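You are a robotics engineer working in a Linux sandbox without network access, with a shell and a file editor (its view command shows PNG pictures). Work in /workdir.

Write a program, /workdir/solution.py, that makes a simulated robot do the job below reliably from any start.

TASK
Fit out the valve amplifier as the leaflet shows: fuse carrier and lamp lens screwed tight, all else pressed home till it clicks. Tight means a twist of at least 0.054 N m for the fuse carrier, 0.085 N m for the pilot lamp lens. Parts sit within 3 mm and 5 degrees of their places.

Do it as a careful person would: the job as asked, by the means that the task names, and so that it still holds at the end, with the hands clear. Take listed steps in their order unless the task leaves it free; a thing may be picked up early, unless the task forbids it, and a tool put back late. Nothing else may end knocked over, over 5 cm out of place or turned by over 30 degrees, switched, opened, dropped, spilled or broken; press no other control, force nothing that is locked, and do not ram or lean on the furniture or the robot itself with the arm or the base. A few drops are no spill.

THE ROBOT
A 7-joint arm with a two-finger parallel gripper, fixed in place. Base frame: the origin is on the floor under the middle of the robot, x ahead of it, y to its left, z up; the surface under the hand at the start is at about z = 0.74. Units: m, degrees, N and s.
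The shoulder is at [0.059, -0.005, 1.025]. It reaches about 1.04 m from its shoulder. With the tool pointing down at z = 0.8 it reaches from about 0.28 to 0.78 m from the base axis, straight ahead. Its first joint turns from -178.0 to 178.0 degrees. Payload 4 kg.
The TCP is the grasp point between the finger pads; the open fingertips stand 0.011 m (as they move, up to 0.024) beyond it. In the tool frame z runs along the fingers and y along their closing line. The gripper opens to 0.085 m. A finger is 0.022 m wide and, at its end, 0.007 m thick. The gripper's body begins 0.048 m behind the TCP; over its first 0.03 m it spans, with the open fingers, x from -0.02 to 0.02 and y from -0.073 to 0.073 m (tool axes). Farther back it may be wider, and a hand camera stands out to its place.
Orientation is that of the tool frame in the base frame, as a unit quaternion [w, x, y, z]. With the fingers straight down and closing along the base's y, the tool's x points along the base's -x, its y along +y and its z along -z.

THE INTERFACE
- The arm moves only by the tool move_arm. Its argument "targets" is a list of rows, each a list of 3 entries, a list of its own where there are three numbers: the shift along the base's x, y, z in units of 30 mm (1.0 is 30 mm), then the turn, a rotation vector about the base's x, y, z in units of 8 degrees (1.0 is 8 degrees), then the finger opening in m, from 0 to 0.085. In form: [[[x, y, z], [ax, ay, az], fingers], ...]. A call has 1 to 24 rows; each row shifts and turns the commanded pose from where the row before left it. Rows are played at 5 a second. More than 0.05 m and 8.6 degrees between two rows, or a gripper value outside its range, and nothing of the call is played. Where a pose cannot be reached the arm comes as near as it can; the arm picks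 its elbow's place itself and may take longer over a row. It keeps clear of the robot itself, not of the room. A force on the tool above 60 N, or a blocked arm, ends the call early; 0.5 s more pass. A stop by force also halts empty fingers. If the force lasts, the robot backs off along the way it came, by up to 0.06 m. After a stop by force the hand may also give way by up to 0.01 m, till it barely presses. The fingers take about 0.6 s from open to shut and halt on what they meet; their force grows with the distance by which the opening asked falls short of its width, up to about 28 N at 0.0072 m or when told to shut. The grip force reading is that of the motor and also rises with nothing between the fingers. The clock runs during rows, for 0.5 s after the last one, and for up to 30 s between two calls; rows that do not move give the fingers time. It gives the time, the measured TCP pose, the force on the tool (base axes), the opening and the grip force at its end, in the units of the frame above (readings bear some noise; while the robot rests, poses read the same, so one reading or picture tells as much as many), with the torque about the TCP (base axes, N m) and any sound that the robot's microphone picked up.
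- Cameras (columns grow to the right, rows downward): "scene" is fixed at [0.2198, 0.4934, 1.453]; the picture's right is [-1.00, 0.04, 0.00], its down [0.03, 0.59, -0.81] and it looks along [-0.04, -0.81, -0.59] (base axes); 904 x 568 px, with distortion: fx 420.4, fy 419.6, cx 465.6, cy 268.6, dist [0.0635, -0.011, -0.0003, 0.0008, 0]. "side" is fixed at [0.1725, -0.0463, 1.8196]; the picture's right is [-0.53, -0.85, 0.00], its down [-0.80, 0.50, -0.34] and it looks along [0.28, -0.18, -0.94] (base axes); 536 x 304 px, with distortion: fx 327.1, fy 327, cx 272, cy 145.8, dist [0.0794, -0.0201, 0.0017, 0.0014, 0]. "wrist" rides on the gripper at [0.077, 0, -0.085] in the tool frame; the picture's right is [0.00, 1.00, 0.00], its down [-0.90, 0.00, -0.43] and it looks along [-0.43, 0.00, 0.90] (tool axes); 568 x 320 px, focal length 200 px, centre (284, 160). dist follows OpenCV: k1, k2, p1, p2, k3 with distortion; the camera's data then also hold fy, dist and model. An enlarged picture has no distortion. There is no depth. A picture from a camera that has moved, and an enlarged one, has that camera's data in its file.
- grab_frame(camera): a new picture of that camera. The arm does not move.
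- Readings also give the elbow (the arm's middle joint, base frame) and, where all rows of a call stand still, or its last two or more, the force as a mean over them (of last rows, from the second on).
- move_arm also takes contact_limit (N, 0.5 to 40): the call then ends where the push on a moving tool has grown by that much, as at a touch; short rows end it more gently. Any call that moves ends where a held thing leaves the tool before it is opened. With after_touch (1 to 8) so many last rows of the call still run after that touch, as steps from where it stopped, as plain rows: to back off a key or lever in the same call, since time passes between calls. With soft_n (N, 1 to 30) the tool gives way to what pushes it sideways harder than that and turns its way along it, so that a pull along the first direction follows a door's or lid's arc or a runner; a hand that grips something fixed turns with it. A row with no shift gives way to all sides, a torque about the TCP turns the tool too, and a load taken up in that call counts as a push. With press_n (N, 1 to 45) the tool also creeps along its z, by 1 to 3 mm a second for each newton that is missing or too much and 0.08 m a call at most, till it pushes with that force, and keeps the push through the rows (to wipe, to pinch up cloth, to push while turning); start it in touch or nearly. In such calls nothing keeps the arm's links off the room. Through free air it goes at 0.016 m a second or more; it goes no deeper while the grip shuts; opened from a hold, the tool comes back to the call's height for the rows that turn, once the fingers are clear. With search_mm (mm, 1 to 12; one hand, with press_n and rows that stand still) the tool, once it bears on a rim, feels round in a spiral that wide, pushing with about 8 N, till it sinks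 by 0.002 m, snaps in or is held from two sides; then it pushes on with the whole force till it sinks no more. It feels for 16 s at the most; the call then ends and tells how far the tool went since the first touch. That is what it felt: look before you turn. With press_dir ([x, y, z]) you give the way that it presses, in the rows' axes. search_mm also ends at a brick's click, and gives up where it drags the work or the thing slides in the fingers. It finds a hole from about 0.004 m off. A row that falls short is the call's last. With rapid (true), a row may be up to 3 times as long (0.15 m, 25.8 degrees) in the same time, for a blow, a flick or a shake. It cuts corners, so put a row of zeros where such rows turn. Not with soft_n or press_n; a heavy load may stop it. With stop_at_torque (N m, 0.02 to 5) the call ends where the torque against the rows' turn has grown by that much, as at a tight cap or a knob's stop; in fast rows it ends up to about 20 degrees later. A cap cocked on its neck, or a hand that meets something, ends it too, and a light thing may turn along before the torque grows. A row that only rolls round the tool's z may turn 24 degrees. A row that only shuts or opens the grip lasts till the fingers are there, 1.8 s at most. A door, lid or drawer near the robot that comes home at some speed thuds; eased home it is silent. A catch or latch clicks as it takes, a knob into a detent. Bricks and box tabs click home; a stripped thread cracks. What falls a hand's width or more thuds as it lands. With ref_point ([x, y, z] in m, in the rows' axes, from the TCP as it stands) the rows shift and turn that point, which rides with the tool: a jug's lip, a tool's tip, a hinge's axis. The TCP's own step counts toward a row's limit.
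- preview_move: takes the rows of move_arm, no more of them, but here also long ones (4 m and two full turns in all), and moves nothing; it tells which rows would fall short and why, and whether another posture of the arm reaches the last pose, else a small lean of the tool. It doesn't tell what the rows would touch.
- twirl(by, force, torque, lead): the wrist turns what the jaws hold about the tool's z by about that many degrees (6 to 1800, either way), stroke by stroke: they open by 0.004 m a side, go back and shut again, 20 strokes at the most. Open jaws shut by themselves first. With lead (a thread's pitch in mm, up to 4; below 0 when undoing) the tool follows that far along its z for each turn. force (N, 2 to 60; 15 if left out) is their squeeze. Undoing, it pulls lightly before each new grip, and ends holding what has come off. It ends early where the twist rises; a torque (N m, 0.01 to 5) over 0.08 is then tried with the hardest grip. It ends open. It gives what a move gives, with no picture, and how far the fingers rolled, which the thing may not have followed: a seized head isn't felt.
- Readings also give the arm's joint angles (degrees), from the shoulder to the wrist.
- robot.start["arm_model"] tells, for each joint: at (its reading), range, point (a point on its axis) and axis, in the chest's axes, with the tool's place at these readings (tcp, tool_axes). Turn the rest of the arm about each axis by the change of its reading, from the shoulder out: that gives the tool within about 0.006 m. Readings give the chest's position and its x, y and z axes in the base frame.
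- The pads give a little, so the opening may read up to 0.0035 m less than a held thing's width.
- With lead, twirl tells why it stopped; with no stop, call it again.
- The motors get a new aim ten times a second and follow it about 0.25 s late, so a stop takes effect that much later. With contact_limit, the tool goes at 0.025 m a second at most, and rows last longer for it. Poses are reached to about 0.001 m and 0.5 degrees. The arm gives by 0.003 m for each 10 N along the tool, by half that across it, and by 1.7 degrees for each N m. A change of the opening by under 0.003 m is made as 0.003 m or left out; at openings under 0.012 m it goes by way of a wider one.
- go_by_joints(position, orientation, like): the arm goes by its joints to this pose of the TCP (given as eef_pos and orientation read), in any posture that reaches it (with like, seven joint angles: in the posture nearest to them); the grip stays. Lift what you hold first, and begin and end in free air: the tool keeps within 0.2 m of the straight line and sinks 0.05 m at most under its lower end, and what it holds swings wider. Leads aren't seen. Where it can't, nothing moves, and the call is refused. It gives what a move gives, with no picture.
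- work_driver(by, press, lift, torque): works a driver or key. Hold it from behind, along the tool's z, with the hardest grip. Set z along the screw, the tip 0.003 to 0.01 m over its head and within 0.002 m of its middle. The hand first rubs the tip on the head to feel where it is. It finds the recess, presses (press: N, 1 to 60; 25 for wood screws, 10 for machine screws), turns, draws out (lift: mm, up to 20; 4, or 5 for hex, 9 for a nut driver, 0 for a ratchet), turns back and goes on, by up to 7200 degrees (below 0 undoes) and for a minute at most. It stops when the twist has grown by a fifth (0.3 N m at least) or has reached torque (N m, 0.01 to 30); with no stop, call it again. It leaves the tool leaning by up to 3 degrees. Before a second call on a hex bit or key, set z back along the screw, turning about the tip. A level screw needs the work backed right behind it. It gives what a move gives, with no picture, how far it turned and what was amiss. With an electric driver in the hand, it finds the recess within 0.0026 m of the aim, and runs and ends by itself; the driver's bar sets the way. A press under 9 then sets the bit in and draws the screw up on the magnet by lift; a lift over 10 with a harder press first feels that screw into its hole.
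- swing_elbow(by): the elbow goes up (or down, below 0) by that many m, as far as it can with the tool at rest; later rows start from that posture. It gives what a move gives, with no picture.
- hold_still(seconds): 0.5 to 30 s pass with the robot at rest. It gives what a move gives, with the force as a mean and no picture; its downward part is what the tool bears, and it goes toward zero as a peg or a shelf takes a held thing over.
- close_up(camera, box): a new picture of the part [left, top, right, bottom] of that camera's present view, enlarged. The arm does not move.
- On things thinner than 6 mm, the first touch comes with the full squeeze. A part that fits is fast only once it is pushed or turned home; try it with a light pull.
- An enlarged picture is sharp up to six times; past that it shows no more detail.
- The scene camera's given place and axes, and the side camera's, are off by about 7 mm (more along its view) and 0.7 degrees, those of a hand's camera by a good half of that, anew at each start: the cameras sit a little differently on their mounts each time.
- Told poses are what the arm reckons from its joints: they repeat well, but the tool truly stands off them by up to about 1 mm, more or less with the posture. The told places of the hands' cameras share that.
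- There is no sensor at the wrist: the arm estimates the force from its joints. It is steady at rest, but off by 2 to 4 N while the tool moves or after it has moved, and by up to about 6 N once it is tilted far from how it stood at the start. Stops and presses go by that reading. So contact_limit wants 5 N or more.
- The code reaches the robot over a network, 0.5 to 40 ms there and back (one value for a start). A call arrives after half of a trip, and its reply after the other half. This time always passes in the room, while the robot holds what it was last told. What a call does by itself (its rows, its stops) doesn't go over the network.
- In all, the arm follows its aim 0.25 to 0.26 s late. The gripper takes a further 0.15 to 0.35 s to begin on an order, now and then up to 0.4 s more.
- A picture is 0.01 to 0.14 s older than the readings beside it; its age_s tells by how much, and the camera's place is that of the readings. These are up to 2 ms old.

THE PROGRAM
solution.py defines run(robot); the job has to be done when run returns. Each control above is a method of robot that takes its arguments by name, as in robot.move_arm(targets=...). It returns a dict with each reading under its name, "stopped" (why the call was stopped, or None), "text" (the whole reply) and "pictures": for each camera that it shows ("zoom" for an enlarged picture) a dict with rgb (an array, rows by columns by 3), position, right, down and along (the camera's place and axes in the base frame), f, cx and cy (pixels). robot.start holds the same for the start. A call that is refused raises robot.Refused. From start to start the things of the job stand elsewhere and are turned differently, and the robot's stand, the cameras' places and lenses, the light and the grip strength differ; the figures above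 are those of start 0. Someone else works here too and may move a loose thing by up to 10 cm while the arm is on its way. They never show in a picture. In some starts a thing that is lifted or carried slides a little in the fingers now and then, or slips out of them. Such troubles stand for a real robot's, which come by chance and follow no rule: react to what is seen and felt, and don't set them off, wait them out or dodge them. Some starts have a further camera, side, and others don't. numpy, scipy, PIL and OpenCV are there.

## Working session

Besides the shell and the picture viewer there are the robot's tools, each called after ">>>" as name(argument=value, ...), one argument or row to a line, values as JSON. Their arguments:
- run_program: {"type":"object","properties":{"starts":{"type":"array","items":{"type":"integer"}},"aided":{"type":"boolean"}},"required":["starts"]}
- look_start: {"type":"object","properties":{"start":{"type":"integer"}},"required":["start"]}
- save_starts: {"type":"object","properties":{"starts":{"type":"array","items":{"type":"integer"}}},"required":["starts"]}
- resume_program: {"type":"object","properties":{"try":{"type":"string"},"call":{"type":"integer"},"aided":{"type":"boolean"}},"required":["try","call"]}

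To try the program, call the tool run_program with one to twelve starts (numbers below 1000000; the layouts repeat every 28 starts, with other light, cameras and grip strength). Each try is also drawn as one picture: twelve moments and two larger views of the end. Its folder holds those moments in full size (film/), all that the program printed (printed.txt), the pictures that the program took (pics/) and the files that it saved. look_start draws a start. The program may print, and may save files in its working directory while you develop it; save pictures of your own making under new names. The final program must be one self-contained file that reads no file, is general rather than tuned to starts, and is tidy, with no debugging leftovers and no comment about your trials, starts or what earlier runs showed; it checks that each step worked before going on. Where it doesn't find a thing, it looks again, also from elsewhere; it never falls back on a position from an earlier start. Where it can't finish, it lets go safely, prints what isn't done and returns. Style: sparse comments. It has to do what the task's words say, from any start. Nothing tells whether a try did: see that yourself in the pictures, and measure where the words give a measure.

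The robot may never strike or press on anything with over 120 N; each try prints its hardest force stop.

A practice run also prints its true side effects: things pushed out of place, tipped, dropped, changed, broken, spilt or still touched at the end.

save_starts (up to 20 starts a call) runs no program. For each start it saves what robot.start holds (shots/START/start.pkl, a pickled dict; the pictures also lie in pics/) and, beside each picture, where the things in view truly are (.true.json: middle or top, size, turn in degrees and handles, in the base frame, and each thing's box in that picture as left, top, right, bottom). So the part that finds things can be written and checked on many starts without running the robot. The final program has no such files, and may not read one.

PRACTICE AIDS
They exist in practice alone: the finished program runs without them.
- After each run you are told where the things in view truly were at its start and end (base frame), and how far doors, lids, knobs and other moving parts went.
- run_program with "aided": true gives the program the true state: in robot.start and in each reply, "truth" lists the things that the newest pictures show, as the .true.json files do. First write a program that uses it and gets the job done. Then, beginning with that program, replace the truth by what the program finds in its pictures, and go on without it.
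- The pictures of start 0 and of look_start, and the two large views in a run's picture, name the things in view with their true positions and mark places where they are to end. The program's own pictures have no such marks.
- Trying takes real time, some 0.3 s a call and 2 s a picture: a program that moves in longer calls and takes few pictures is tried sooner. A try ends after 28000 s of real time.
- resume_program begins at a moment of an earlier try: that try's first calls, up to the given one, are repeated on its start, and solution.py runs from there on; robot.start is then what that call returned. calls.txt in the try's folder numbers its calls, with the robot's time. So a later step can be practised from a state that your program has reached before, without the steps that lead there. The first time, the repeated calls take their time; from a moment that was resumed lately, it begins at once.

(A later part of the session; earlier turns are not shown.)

View /workdir/runs/003_start0/film.png

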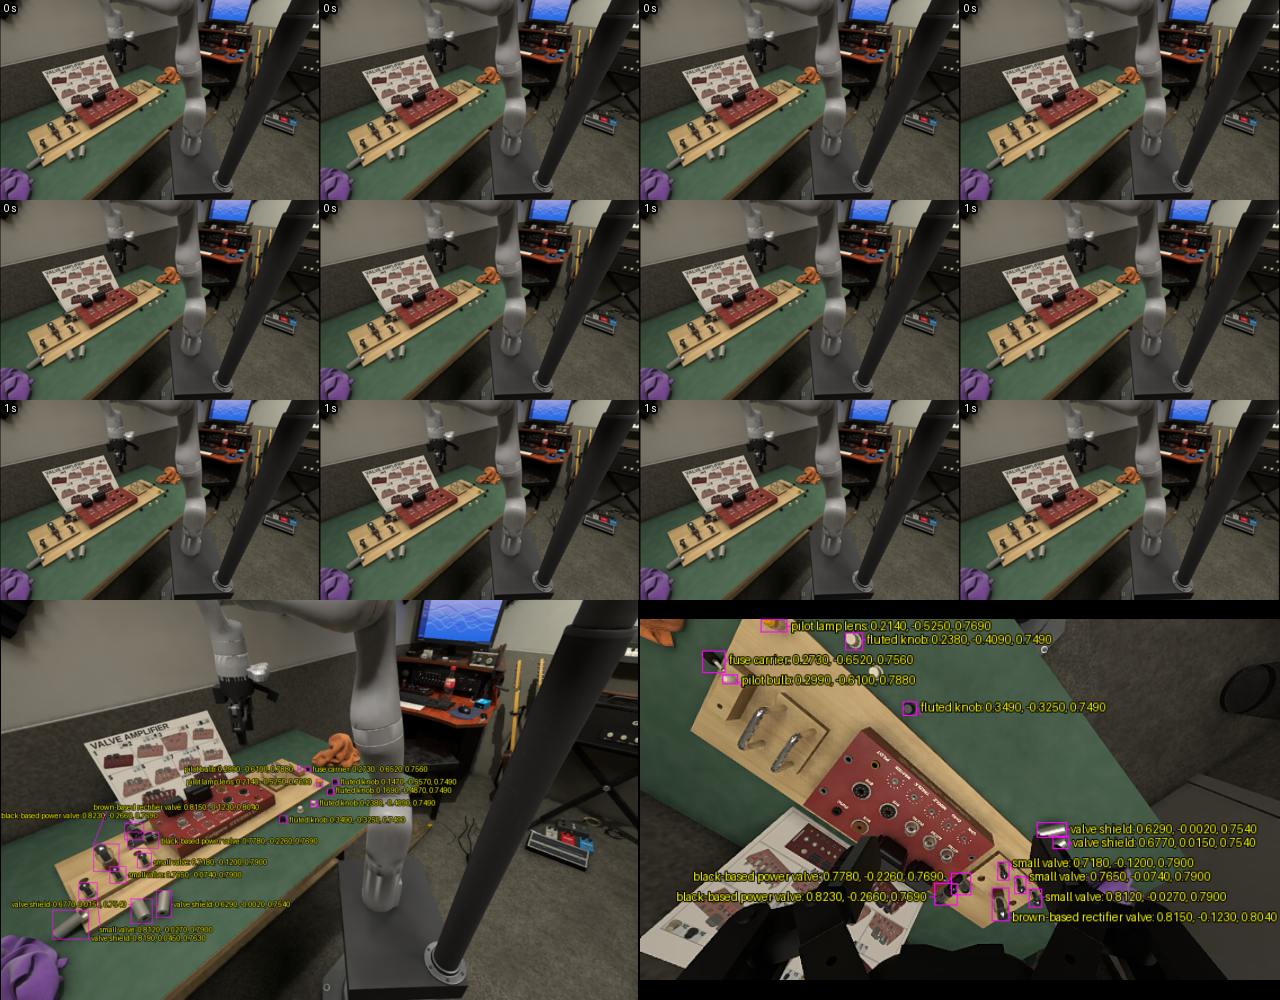

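View /workdir/runs/003_start0/pics/001_zoom.png

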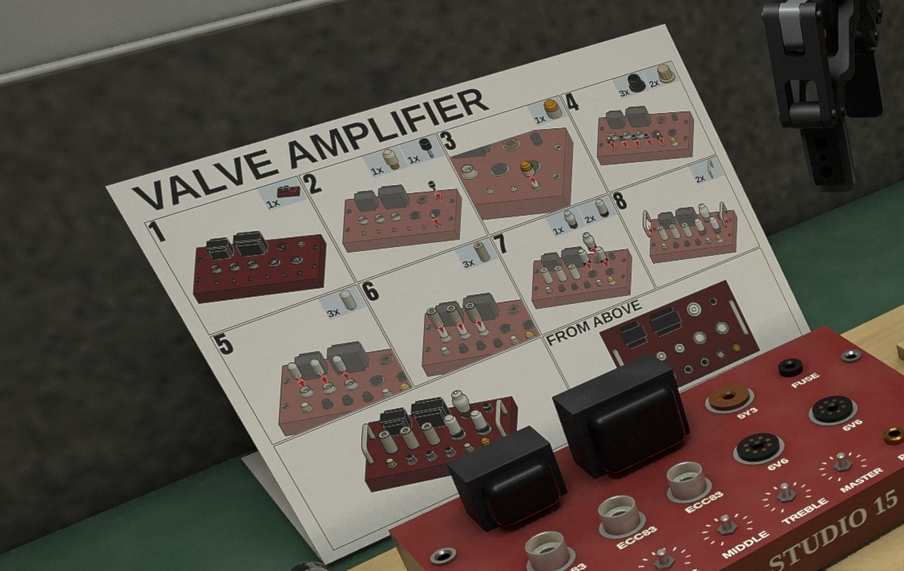

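View /workdir/runs/003_start0/pics/006_zoom.png

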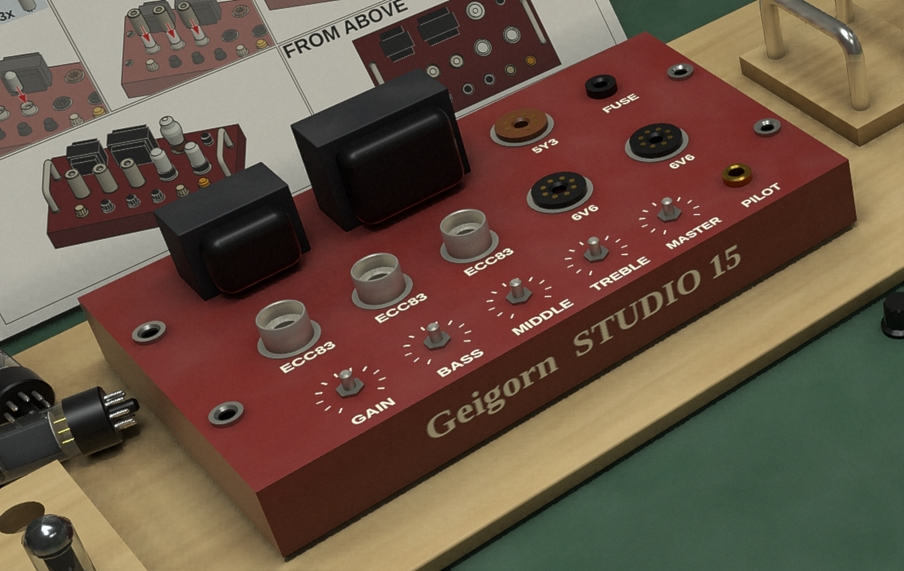

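View /workdir/runs/003_start0/pics/007_zoom.png

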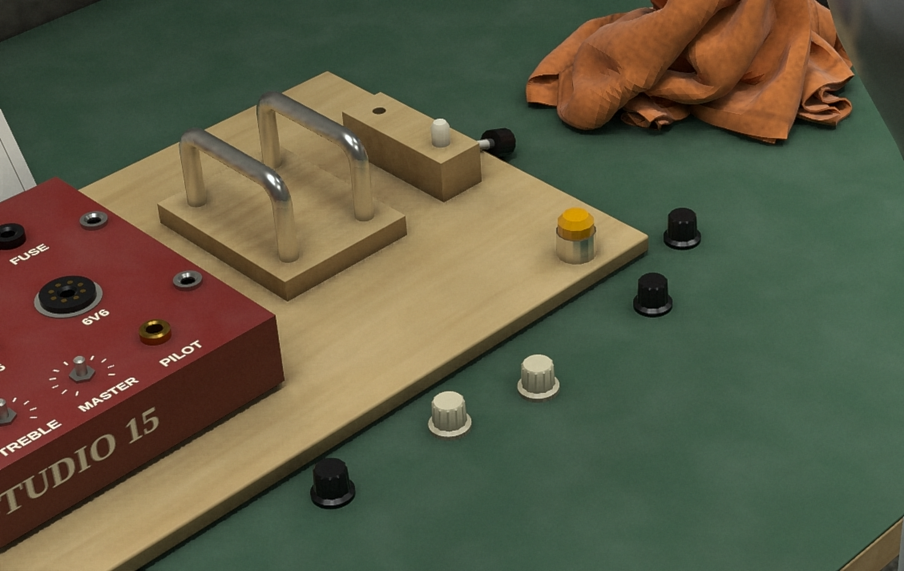

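View /workdir/runs/003_start0/pics/008_zoom.png

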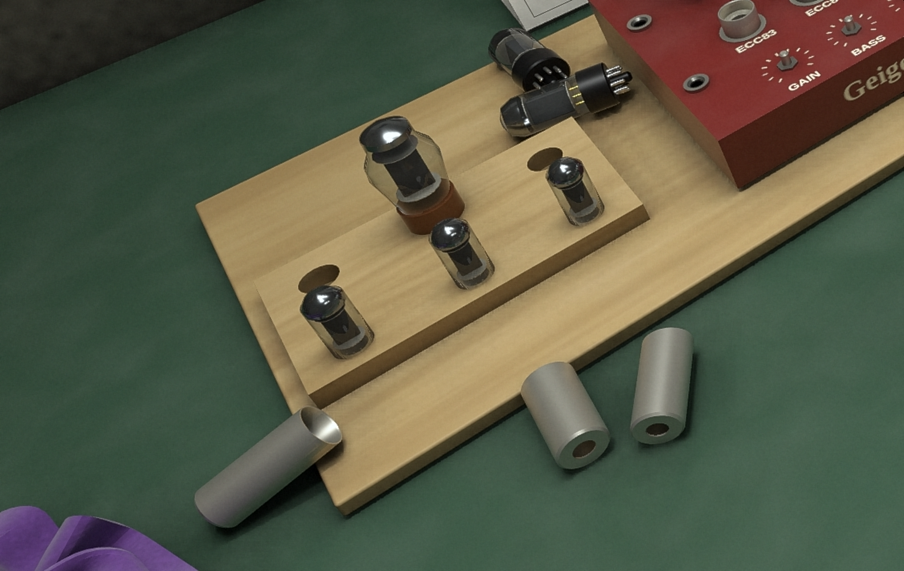

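View /workdir/runs/003_start0/pics/003_zoom.png

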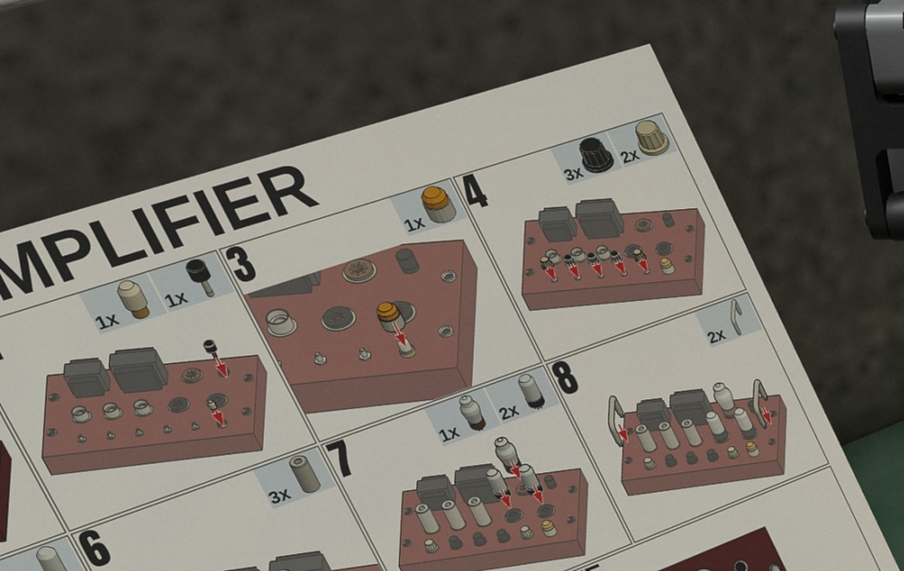

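View /workdir/runs/003_start0/pics/005_zoom.png

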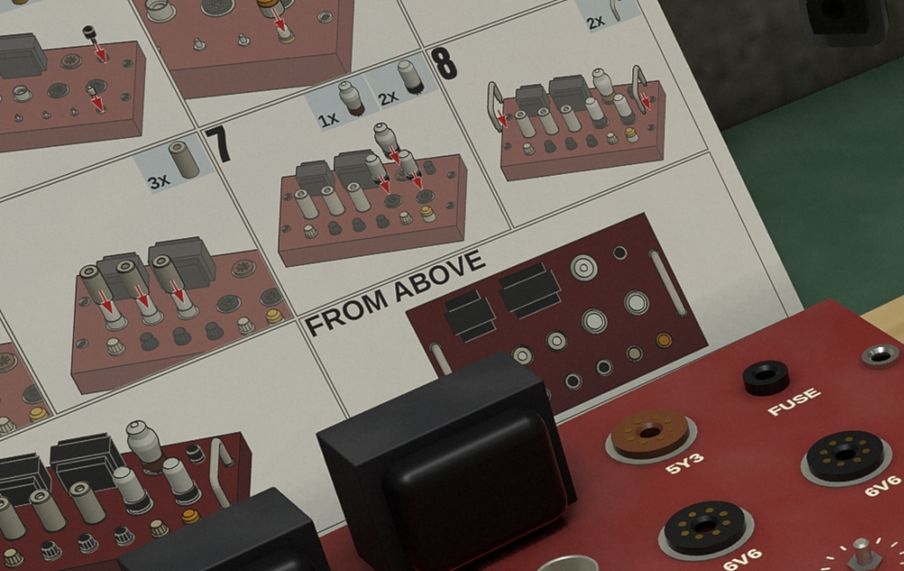

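View /workdir/runs/003_start0/pics/004_zoom.png

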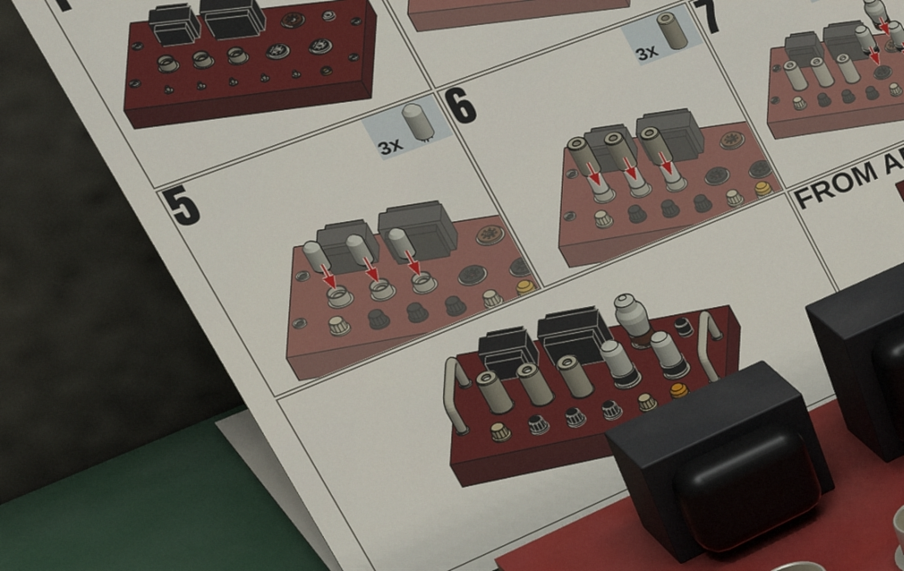

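```bash
cd /workdir; mkdir -p tmp; python3 - <<'EOF'
import pickle,numpy as np,cv2
ims=[];w=[]
for s in range(14):
    d=pickle.load(open(f'shots/{s}/start.pkl','rb'))
    p=d['pictures']
    print(s,d['eef_pos'],d['joint angles'],d['chest position'],[(c,p[c]['rgb'].shape[:2],np.round(p[c]['position'],2).tolist(),p[c]['f']) for c in p])
    ims.append(cv2.resize(p['scene']['rgb'],(600,377)))
    w.append(cv2.resize(p['wrist']['rgb'],(568,320)))
ims.append(np.zeros_like(ims[0])); w.append(np.zeros_like(w[0]))
cv2.imwrite('tmp/m.png',np.vstack([np.hstack(ims[i:i+3]) for i in range(0,15,3)])[:,:,::-1])
cv2.imwrite('tmp/w.png',np.vstack([np.hstack(w[i:i+3]) for i in range(0,15,3)])[:,:,::-1])
EOF
```

```text
0 [0.3983, -0.2296, 1.1283] [-14.9, 13.3, 26.1, 77.2, -5.8, 90.9, -139.6] [0.0001, -0.0001, 1.0249] [('scene', (568, 904), [0.22, 0.49, 1.45], 420.4), ('wrist', (320, 568), [0.32, -0.23, 1.21], 200.3), ('side', (304, 536), [0.17, -0.05, 1.82], 327.1)]
1 [0.3203, -0.3303, 1.0783] [-49.1, 14.9, 3.8, 83.0, -1.0, 82.1, -127.0] [0.0, 0.0001, 1.0249] [('scene', (568, 904), [0.22, 0.49, 1.29], 354.4), ('wrist', (320, 568), [0.24, -0.33, 1.16], 200.3), ('side', (304, 536), [0.63, -0.43, 1.92], 336.7)]
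2 [0.4864, 0.2423, 1.0748] [16.2, 26.7, -22.8, 68.6, 10.1, 86.5, 142.7] [-0.0, 0.0, 1.0247] [('scene', (568, 904), [0.4, -0.49, 1.32], 403.8), ('wrist', (320, 568), [0.41, 0.24, 1.16], 200.3), ('side', (304, 536), [0.08, 0.49, 1.85], 332.6)]
3 [0.4849, -0.2448, 1.0429] [-8.9, 27.3, 35.0, 75.2, -15.4, 82.1, -137.0] [0.0, -0.0001, 1.0248] [('scene', (568, 904), [0.22, 0.49, 1.47], 416.0), ('wrist', (320, 568), [0.41, -0.25, 1.13], 200.3), ('side', (304, 536), [0.32, -0.11, 1.92], 342.7)]
4 [0.5374, 0.0486, 1.021] [-26.4, 35.3, -57.5, 78.4, 29.5, 81.8, 149.7] [-0.0, -0.0, 1.0248] [('scene', (568, 904), [0.05, -0.65, 1.29], 375.3), ('wrist', (320, 568), [0.46, 0.05, 1.11], 200.3), ('side', (304, 536), [0.45, -0.04, 1.97], 310.8)]
5 [0.1455, -0.4112, 1.0537] [-77.6, 15.5, 1.1, 86.8, -0.3, 77.7, -101.3] [-0.0001, -0.0, 1.0248] [('scene', (568, 904), [0.4, 0.64, 1.45], 346.6), ('wrist', (320, 568), [0.07, -0.41, 1.14], 200.3), ('side', (304, 536), [0.55, 0.22, 2.15], 376.2)]
6 [0.2688, -0.3731, 1.1003] [-44.0, 16.0, 23.6, 78.6, -6.3, 86.7, -112.8] [0.0, 0.0, 1.0245] [('scene', (568, 904), [0.4, 0.5, 1.47], 318.4), ('wrist', (320, 568), [0.19, -0.37, 1.18], 200.3), ('side', (304, 536), [0.15, -0.41, 1.79], 275.7)]
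7 [0.4818, 0.2511, 1.0436] [15.9, 27.6, -24.6, 73.3, 11.2, 81.4, 140.3] [0.0, -0.0001, 1.0247] [('scene', (568, 904), [0.05, 0.65, 1.32], 306.4), ('wrist', (320, 568), [0.4, 0.25, 1.13], 200.3), ('side', (304, 536), [0.54, 0.47, 1.88], 357.3)]
8 [0.3051, -0.3299, 1.0457] [-53.6, 14.6, -0.1, 89.5, 0.0, 75.9, -126.5] [0.0, 0.0, 1.0249] [('scene', (568, 904), [0.05, 0.49, 1.45], 400.7), ('wrist', (320, 568), [0.23, -0.33, 1.13], 200.3), ('side', (304, 536), [0.55, -0.44, 1.89], 277.0)]
9 [0.459, -0.0321, 1.0399] [124.4, -51.2, 74.7, 93.8, 49.6, 99.3, 132.9] [-0.0001, -0.0, 1.0247] [('scene', (568, 904), [0.22, 0.64, 1.46], 407.1), ('wrist', (320, 568), [0.38, -0.03, 1.12], 200.3), ('side', (304, 536), [0.37, -0.17, 1.9], 417.5)]
10 [0.1942, -0.3222, 1.0994] [-67.3, 5.0, 0.4, 91.4, -0.1, 83.6, -112.4] [0.0001, -0.0, 1.0249] [('scene', (568, 904), [0.22, 0.64, 1.48], 429.7), ('wrist', (320, 568), [0.12, -0.32, 1.18], 200.3), ('side', (304, 536), [0.46, -0.07, 1.87], 314.0)]
11 [0.1461, -0.3465, 1.0913] [-75.7, 6.1, 0.6, 91.6, -0.1, 82.2, -103.7] [-0.0001, -0.0, 1.0247] [('scene', (568, 904), [0.4, 0.49, 1.29], 323.9), ('wrist', (320, 568), [0.07, -0.35, 1.18], 200.3), ('side', (304, 536), [0.32, 0.11, 1.88], 346.3)]
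12 [0.2059, -0.4223, 1.0339] [-69.1, 19.7, 3.0, 84.6, -1.1, 75.7, -108.0] [0.0001, -0.0003, 1.0247] [('scene', (568, 904), [0.4, -0.5, 1.47], 306.4), ('wrist', (320, 568), [0.13, -0.42, 1.12], 200.3), ('side', (304, 536), [0.37, 0.04, 1.94], 381.1)]
13 [0.1924, 0.4176, 1.0826] [72.4, 17.3, 0.3, 78.9, -0.1, 83.7, 107.9] [-0.0001, 0.0001, 1.0248] [('scene', (568, 904), [0.4, 0.65, 1.46], 405.2), ('wrist', (320, 568), [0.12, 0.42, 1.17], 200.3), ('side', (304, 536), [0.14, 0.42, 1.87], 281.3)]
```

View /workdir/tmp/m.png

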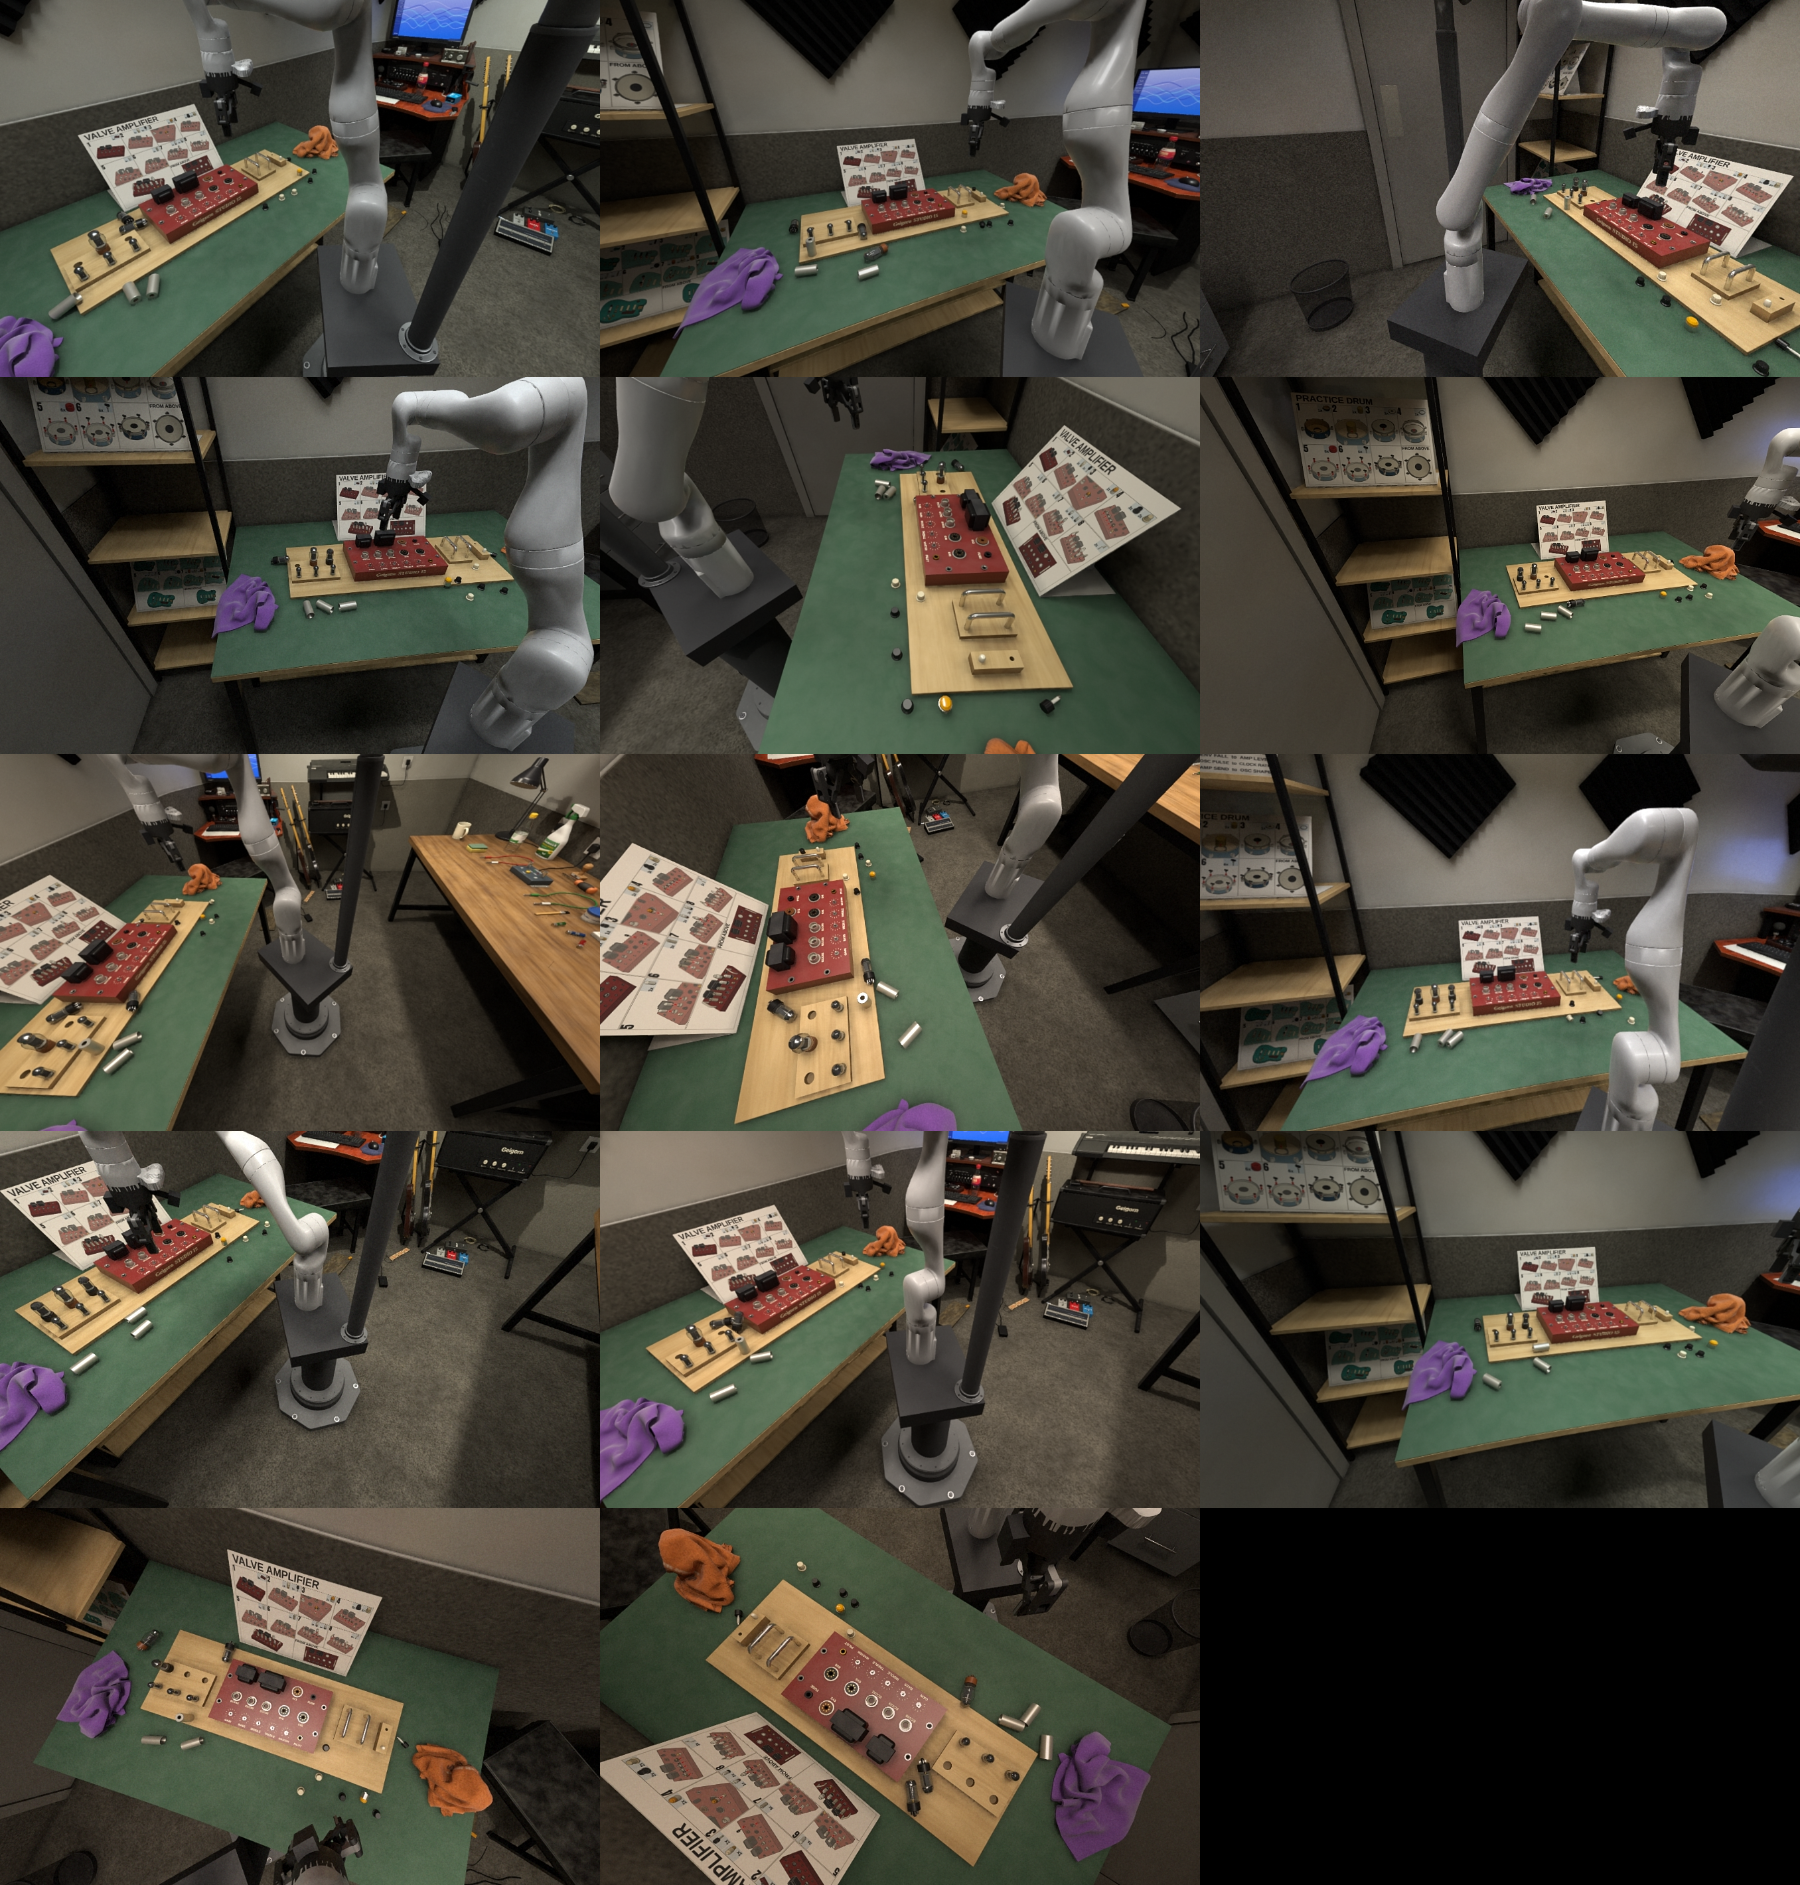

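View /workdir/tmp/w.png

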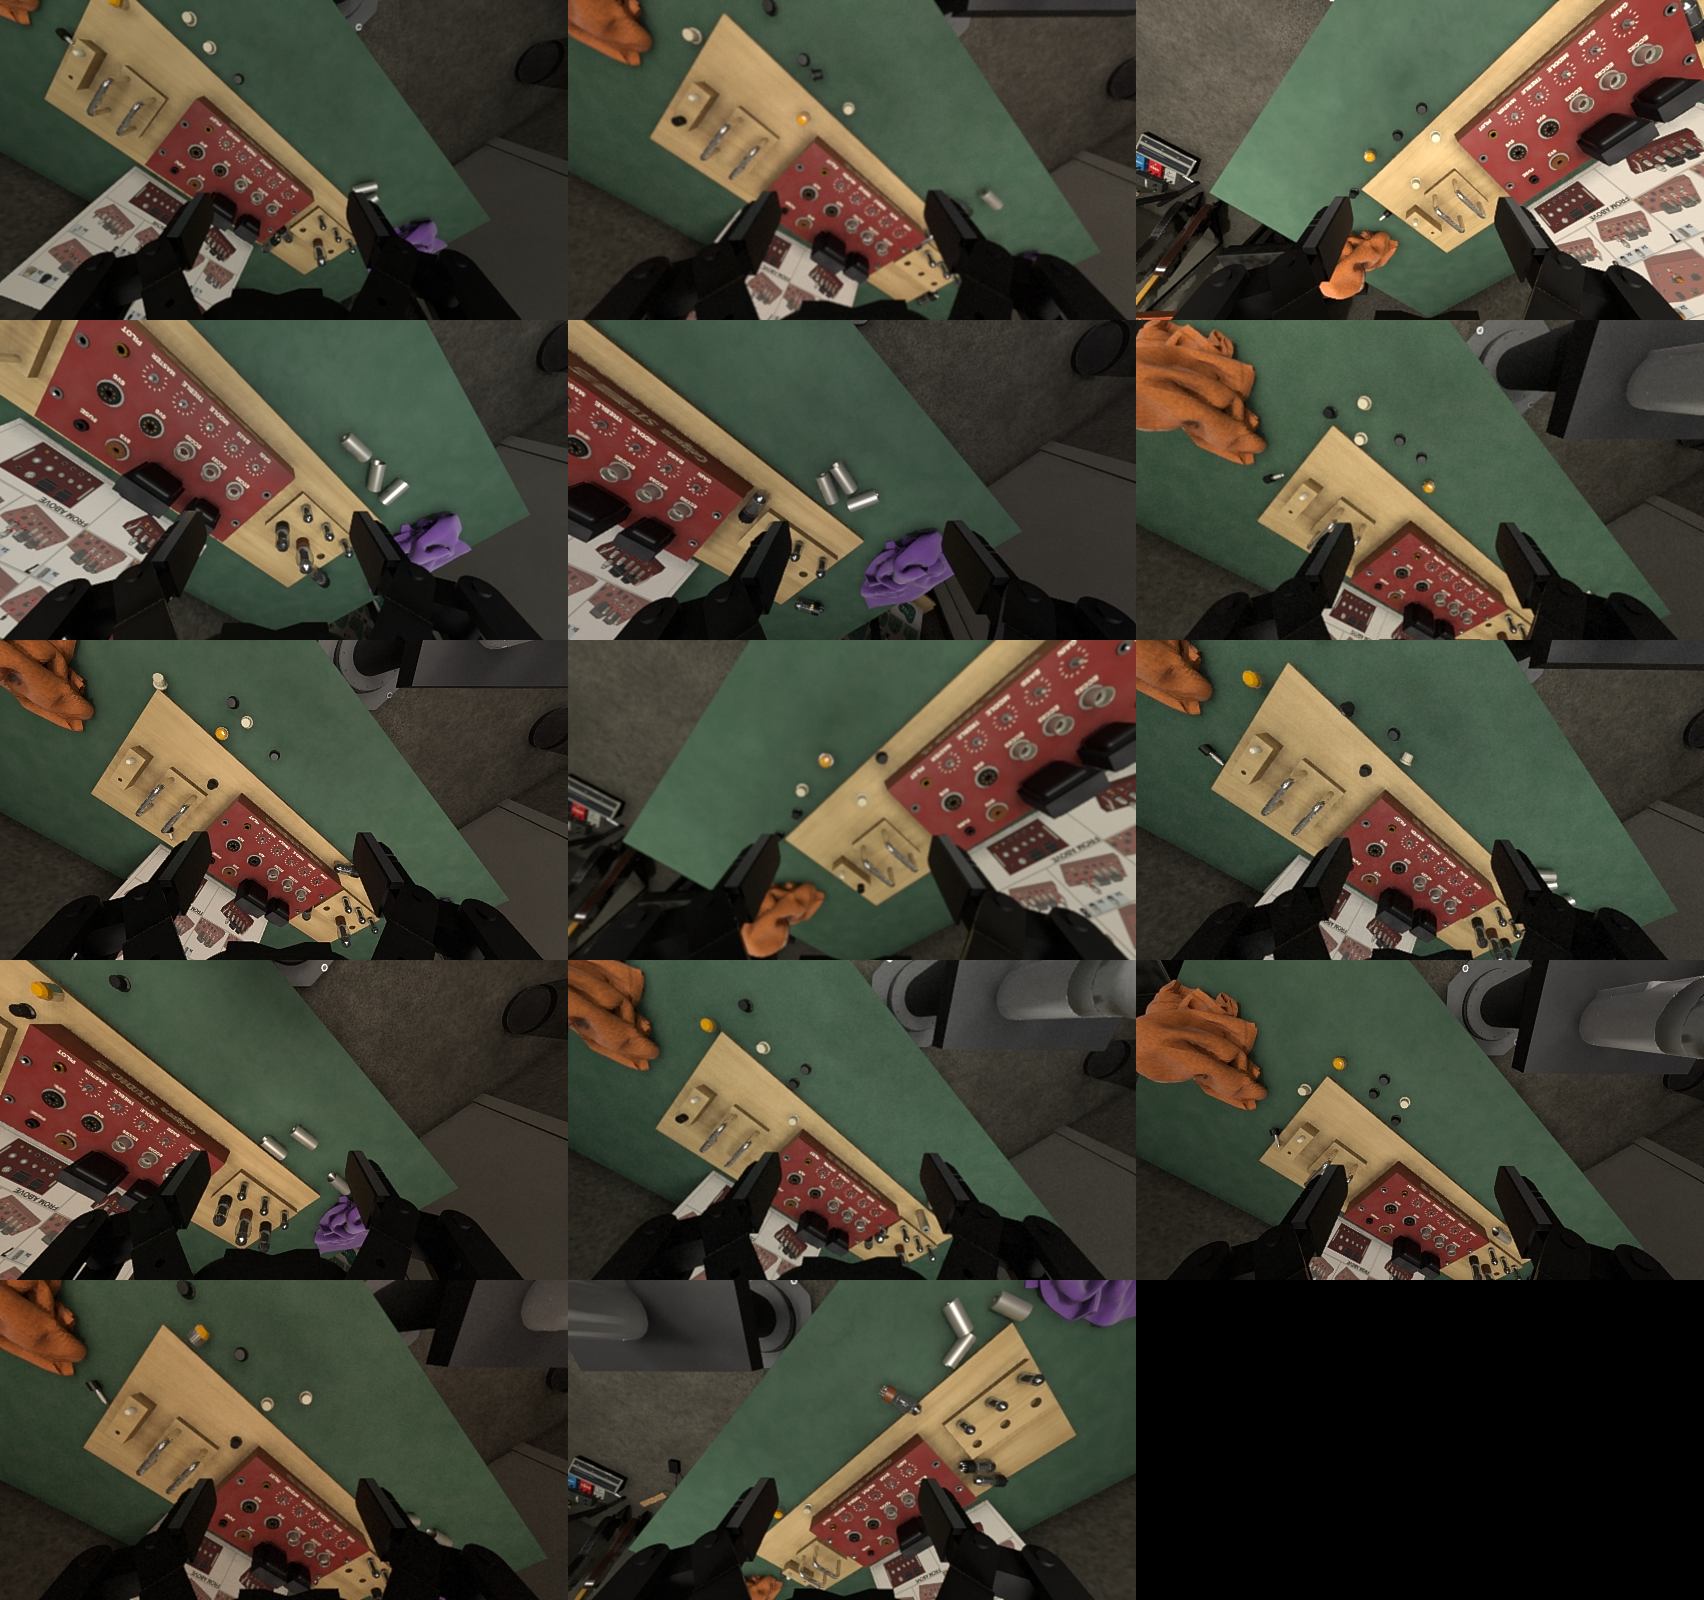

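```bash
cd /workdir; python3 - <<'EOF'
import pickle,numpy as np
np.set_printoptions(precision=4,suppress=True)
from scipy.spatial.transform import Rotation as Ro
for s in range(14):
    d=pickle.load(open(f'shots/{s}/start.pkl','rb'))
    p=d['pictures']['wrist']; q=d['orientation']
    R=Ro.from_quat(q[1:]+q[:1]).as_matrix()
    print(s,R.T@(p['position']-d['eef_pos']),R.T@p['right'],R.T@p['along'],p['f'],p['cx'],p['cy'],p.get('dist'))
EOF
pip list 2>/dev/null; which gcc g++ cc clang
cat > solution.py <<'EOF'
import numpy as np, time, os, sys
def show(r):
    print({k:v for k,v in r.items() if k not in('pictures','text','truth','arm_model')}, list(r.get('pictures',{})))
def run(robot):
    print(os.getcwd(), os.listdir('.'), os.path.exists('/workdir/shots'), os.cpu_count(), sys.version)
    print([a for a in dir(robot) if not a.startswith('_')])
    t=time.time()
    r=robot.move_arm(targets=[[[1,0,0],[0,0,0],0.085]]); print(time.time()-t); print(r['text']); show(r); t=time.time()
    print(type(r['pictures']))
    r=robot.move_arm(targets=[[[0,0,0],[0,0,1],0.085]]*12); print(time.time()-t); show(r); t=time.time()
    r=robot.move_arm(targets=[[[0,0,-1],[0,0,0],0.085]]*3); print(time.time()-t); show(r); t=time.time()
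    a=r['pictures']['wrist']['rgb']; print(time.time()-t); t=time.time()
    r=robot.hold_still(seconds=0.5); print(time.time()-t); show(r); t=time.time()
    r=robot.grab_frame(camera='wrist'); print(time.time()-t); show(r); t=time.time()
    r=robot.close_up(camera='wrist',box=[184,100,384,212]); print(time.time()-t); show(r); t=time.time()
    r=robot.preview_move(targets=[[[20,0,-5],[0,0,0],0.085]]); print(time.time()-t); print(r['text']); show(r); t=time.time()
    r=robot.go_by_joints(position=[0.45,-0.25,1.0],orientation=[0,0.9659,-0.2588,0]); print(time.time()-t); print(r['text']); show(r); t=time.time()
    r=robot.move_arm(targets=[[[0,0,0],[0,0,0],0.0]]); print(time.time()-t); show(r); t=time.time()
    r=robot.move_arm(targets=[[[0,0,0],[0,0,0],0.03]]); print(time.time()-t); show(r); t=time.time()
    print(r.get('truth'))
EOF
```

```text
0 [ 0.0776  0.0008 -0.0845] [-0.0006  1.      0.0013] [-0.4301 -0.0014  0.9028] 200.3 284.0 160.0 None
1 [ 0.0756  0.001  -0.0843] [0.0021 1.     0.001 ] [-0.4277  0.      0.904 ] 200.3 284.0 160.0 None
2 [ 0.0769 -0.0008 -0.0846] [ 0.0007  1.     -0.0005] [-0.429   0.0006  0.9033] 200.3 284.0 160.0 None
3 [ 0.0775 -0.001  -0.0844] [ 0.0004  1.     -0.0024] [-0.4305  0.0023  0.9025] 200.3 284.0 160.0 None
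4 [ 0.0776  0.001  -0.0846] [-0.0011  1.      0.0018] [-0.4294 -0.002   0.903 ] 200.3 284.0 160.0 None
5 [ 0.0774 -0.0011 -0.0844] [-0.0005  1.      0.0008] [-0.4309 -0.0009  0.9023] 200.3 284.0 160.0 None
6 [ 0.0782 -0.0008 -0.0843] [-0.0007  1.     -0.0015] [-0.4307  0.001   0.9025] 200.3 284.0 160.0 None
7 [ 0.077  -0.0013 -0.0844] [ 0.0008  1.     -0.0006] [-0.4302  0.0009  0.9027] 200.3 284.0 160.0 None
8 [ 0.0771 -0.0009 -0.0847] [-0.001   1.     -0.0007] [-0.4288  0.0002  0.9034] 200.3 284.0 160.0 None
9 [ 0.0779  0.0015 -0.0842] [ 0.0018  1.     -0.0011] [-0.4317  0.0017  0.902 ] 200.3 284.0 160.0 None
10 [ 0.0753  0.0001 -0.0843] [-0.0008  1.      0.0014] [-0.431  -0.0016  0.9024] 200.3 284.0 160.0 None
11 [ 0.0765 -0.0017 -0.0848] [ 0.001   1.     -0.0023] [-0.4293  0.0025  0.9033] 200.3 284.0 160.0 None
12 [ 0.0784 -0.     -0.084 ] [ 0.0009  1.     -0.0006] [-0.4312  0.0008  0.9022] 200.3 284.0 160.0 None
13 [ 0.0756  0.0004 -0.0843] [-0.0001  1.      0.0011] [-0.4297 -0.0011  0.903 ] 200.3 284.0 160.0 None
which: no gcc in (/usr/local/sbin:/usr/local/bin:/usr/sbin:/usr/bin:/sbin:/bin)
which: no g++ in (/usr/local/sbin:/usr/local/bin:/usr/sbin:/usr/bin:/sbin:/bin)
which: no cc in (/usr/local/sbin:/usr/local/bin:/usr/sbin:/usr/bin:/sbin:/bin)
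which: no clang in (/usr/local/sbin:/usr/local/bin:/usr/sbin:/usr/bin:/sbin:/bin)
```

>>> run_program(
  starts=[0],
)

```text
start 0: the program crashed; ended at 5 s after 3 calls; force stops 0; side effects: none; picture: runs/004_start0/film.png
truly, at the start (base frame, m): valve shield middle [0.677, 0.015, 0.754], turned 132.0 degrees; small valve middle [0.812, -0.027, 0.79], turned -135.0 degrees; valve shield middle [0.629, -0.002, 0.754], turned 106.0 degrees; small valve middle [0.765, -0.074, 0.79], turned -135.0 degrees; fluted knob middle [0.349, -0.325, 0.749], turned 139.0 degrees; valve shield middle [0.819, 0.045, 0.763], turned 70.0 degrees; black-based power valve middle [0.823, -0.266, 0.769], turned -118.0 degrees; black-based power valve middle [0.778, -0.226, 0.769], turned -56.0 degrees; small valve middle [0.718, -0.12, 0.79], turned -135.0 degrees; brown-based rectifier valve middle [0.815, -0.123, 0.804], turned -135.0 degrees; fuse carrier middle [0.273, -0.652, 0.756], turned -41.0 degrees; pilot bulb middle [0.299, -0.61, 0.788], turned -135.0 degrees; fluted knob middle [0.169, -0.487, 0.749], turned -92.0 degrees; pilot lamp lens middle [0.214, -0.525, 0.769], turned -135.0 degrees; fluted knob middle [0.147, -0.557, 0.749], turned 1.0 degrees; fluted knob middle [0.238, -0.409, 0.749], turned -51.0 degrees
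truly, at the end (base frame, m): valve shield middle [0.677, 0.015, 0.754], turned 132.0 degrees; small valve middle [0.812, -0.027, 0.79], turned -135.0 degrees; valve shield middle [0.629, -0.002, 0.754], turned 106.0 degrees; small valve middle [0.765, -0.074, 0.79], turned -135.0 degrees; fluted knob middle [0.349, -0.325, 0.749], turned 139.0 degrees; valve shield middle [0.819, 0.045, 0.763], turned 70.0 degrees; black-based power valve middle [0.823, -0.266, 0.769], turned -118.0 degrees; black-based power valve middle [0.778, -0.226, 0.769], turned -56.0 degrees; small valve middle [0.718, -0.12, 0.79], turned -135.0 degrees; brown-based rectifier valve middle [0.815, -0.123, 0.804], turned -135.0 degrees; fuse carrier middle [0.273, -0.652, 0.756], turned -41.0 degrees; pilot bulb middle [0.299, -0.61, 0.788], turned -135.0 degrees; fluted knob middle [0.169, -0.487, 0.749], turned -92.0 degrees; pilot lamp lens middle [0.214, -0.525, 0.769], turned -135.0 degrees; fluted knob middle [0.147, -0.557, 0.749], turned 1.0 degrees; fluted knob middle [0.238, -0.409, 0.749], turned -51.0 degrees
/runs/004_start0 ['.link', 'solution.py', 'printed.txt', 'pics'] True 2 3.13.15 (main, Aug  5 2026, 12:25:43) [GCC 15.3.0]
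['Refused', 'start']
0.5865089893341064
time: 1.3
eef_pos: [0.4285, -0.2296, 1.1285]
orientation: [0.0, 0.0, 1.0, 0.0]
force: [-0.7, 0.7, -0.5]
ft_torque: [0.04, -0.01, -0.14]
width: 0.0852
grasp_force: 0.1
joint angles: [-14.5, 17.0, 25.8, 72.2, -7.3, 92.4, -141.0]
elbow: [0.1802, -0.0371, 1.426]
joints allow a turn about the tool's z of: [40.0, -330.0]
chest position: [0.0001, -0.0001, 1.0249]
chest axes: [[1.0, 0.0, 0.0], [0.0, 1.0, 0.0], [0.0, 0.0, 1.0]]
{'stopped': None, 'time': 1.3, 'eef_pos': [0.4285, -0.2296, 1.1285], 'orientation': [0.0, 0.0, 1.0, 0.0], 'force': [-0.7, 0.7, -0.5], 'ft_torque': [0.04, -0.01, -0.14], 'width': 0.0852, 'grasp_force': 0.1, 'joint angles': [-14.5, 17.0, 25.8, 72.2, -7.3, 92.4, -141.0], 'elbow': [0.1802, -0.0371, 1.426], "joints allow a turn about the tool's z of": [40.0, -330.0], 'chest position': [0.0001, -0.0001, 1.0249], 'chest axes': [[1.0, 0.0, 0.0], [0.0, 1.0, 0.0], [0.0, 0.0, 1.0]]} []
<class 'dict'>
1.604334831237793
{'stopped': None, 'time': 4.2, 'eef_pos': [0.4283, -0.2298, 1.1283], 'orientation': [0.001, 0.744, -0.668, 0.001], 'force': [0.4, 0.5, -0.6], 'ft_torque': [0.19, 0.24, -0.22], 'width': 0.0852, 'grasp_force': 0.0, 'joint angles': [-24.7, 16.4, 10.6, 72.0, -2.8, 91.7, -49.0], 'elbow': [0.1667, -0.0551, 1.4281], "joints allow a turn about the tool's z of": [130.0, -240.0], 'chest position': [0.0001, -0.0001, 1.0249], 'chest axes': [[1.0, 0.0, 0.0], [0.0, 1.0, 0.0], [0.0, 0.0, 1.0]]} []
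0.5818073749542236
{'stopped': None, 'time': 5.3, 'eef_pos': [0.4286, -0.2294, 1.0377], 'orientation': [0.001, 0.744, -0.668, 0.0], 'force': [-0.4, -0.3, 0.4], 'ft_torque': [0.15, -0.1, 0.0], 'width': 0.0852, 'grasp_force': 0.0, 'joint angles': [-24.3, 17.9, 10.6, 86.6, -3.2, 75.8, -48.7], 'elbow': [0.176, -0.0591, 1.4251], "joints allow a turn about the tool's z of": [180.0, -240.0], 'chest position': [0.0001, -0.0001, 1.0249], 'chest axes': [[1.0, 0.0, 0.0], [0.0, 1.0, 0.0], [0.0, 0.0, 1.0]]} []
Traceback (most recent call last):
  File "solution.py", line 12, in run
    a=r['pictures']['wrist']['rgb']; print(time.time()-t); t=time.time()
      ~~~~~~~~~~~~~^^^^^^^^^
KeyError: 'wrist'
```

```bash
cd /workdir; sed -i "/a=r\['pictures'\]/d" solution.py; sed -i "s/print(r.get('truth'))/print(str(r.get('truth'))[:600])/" solution.py
```

```text
(no output)
```

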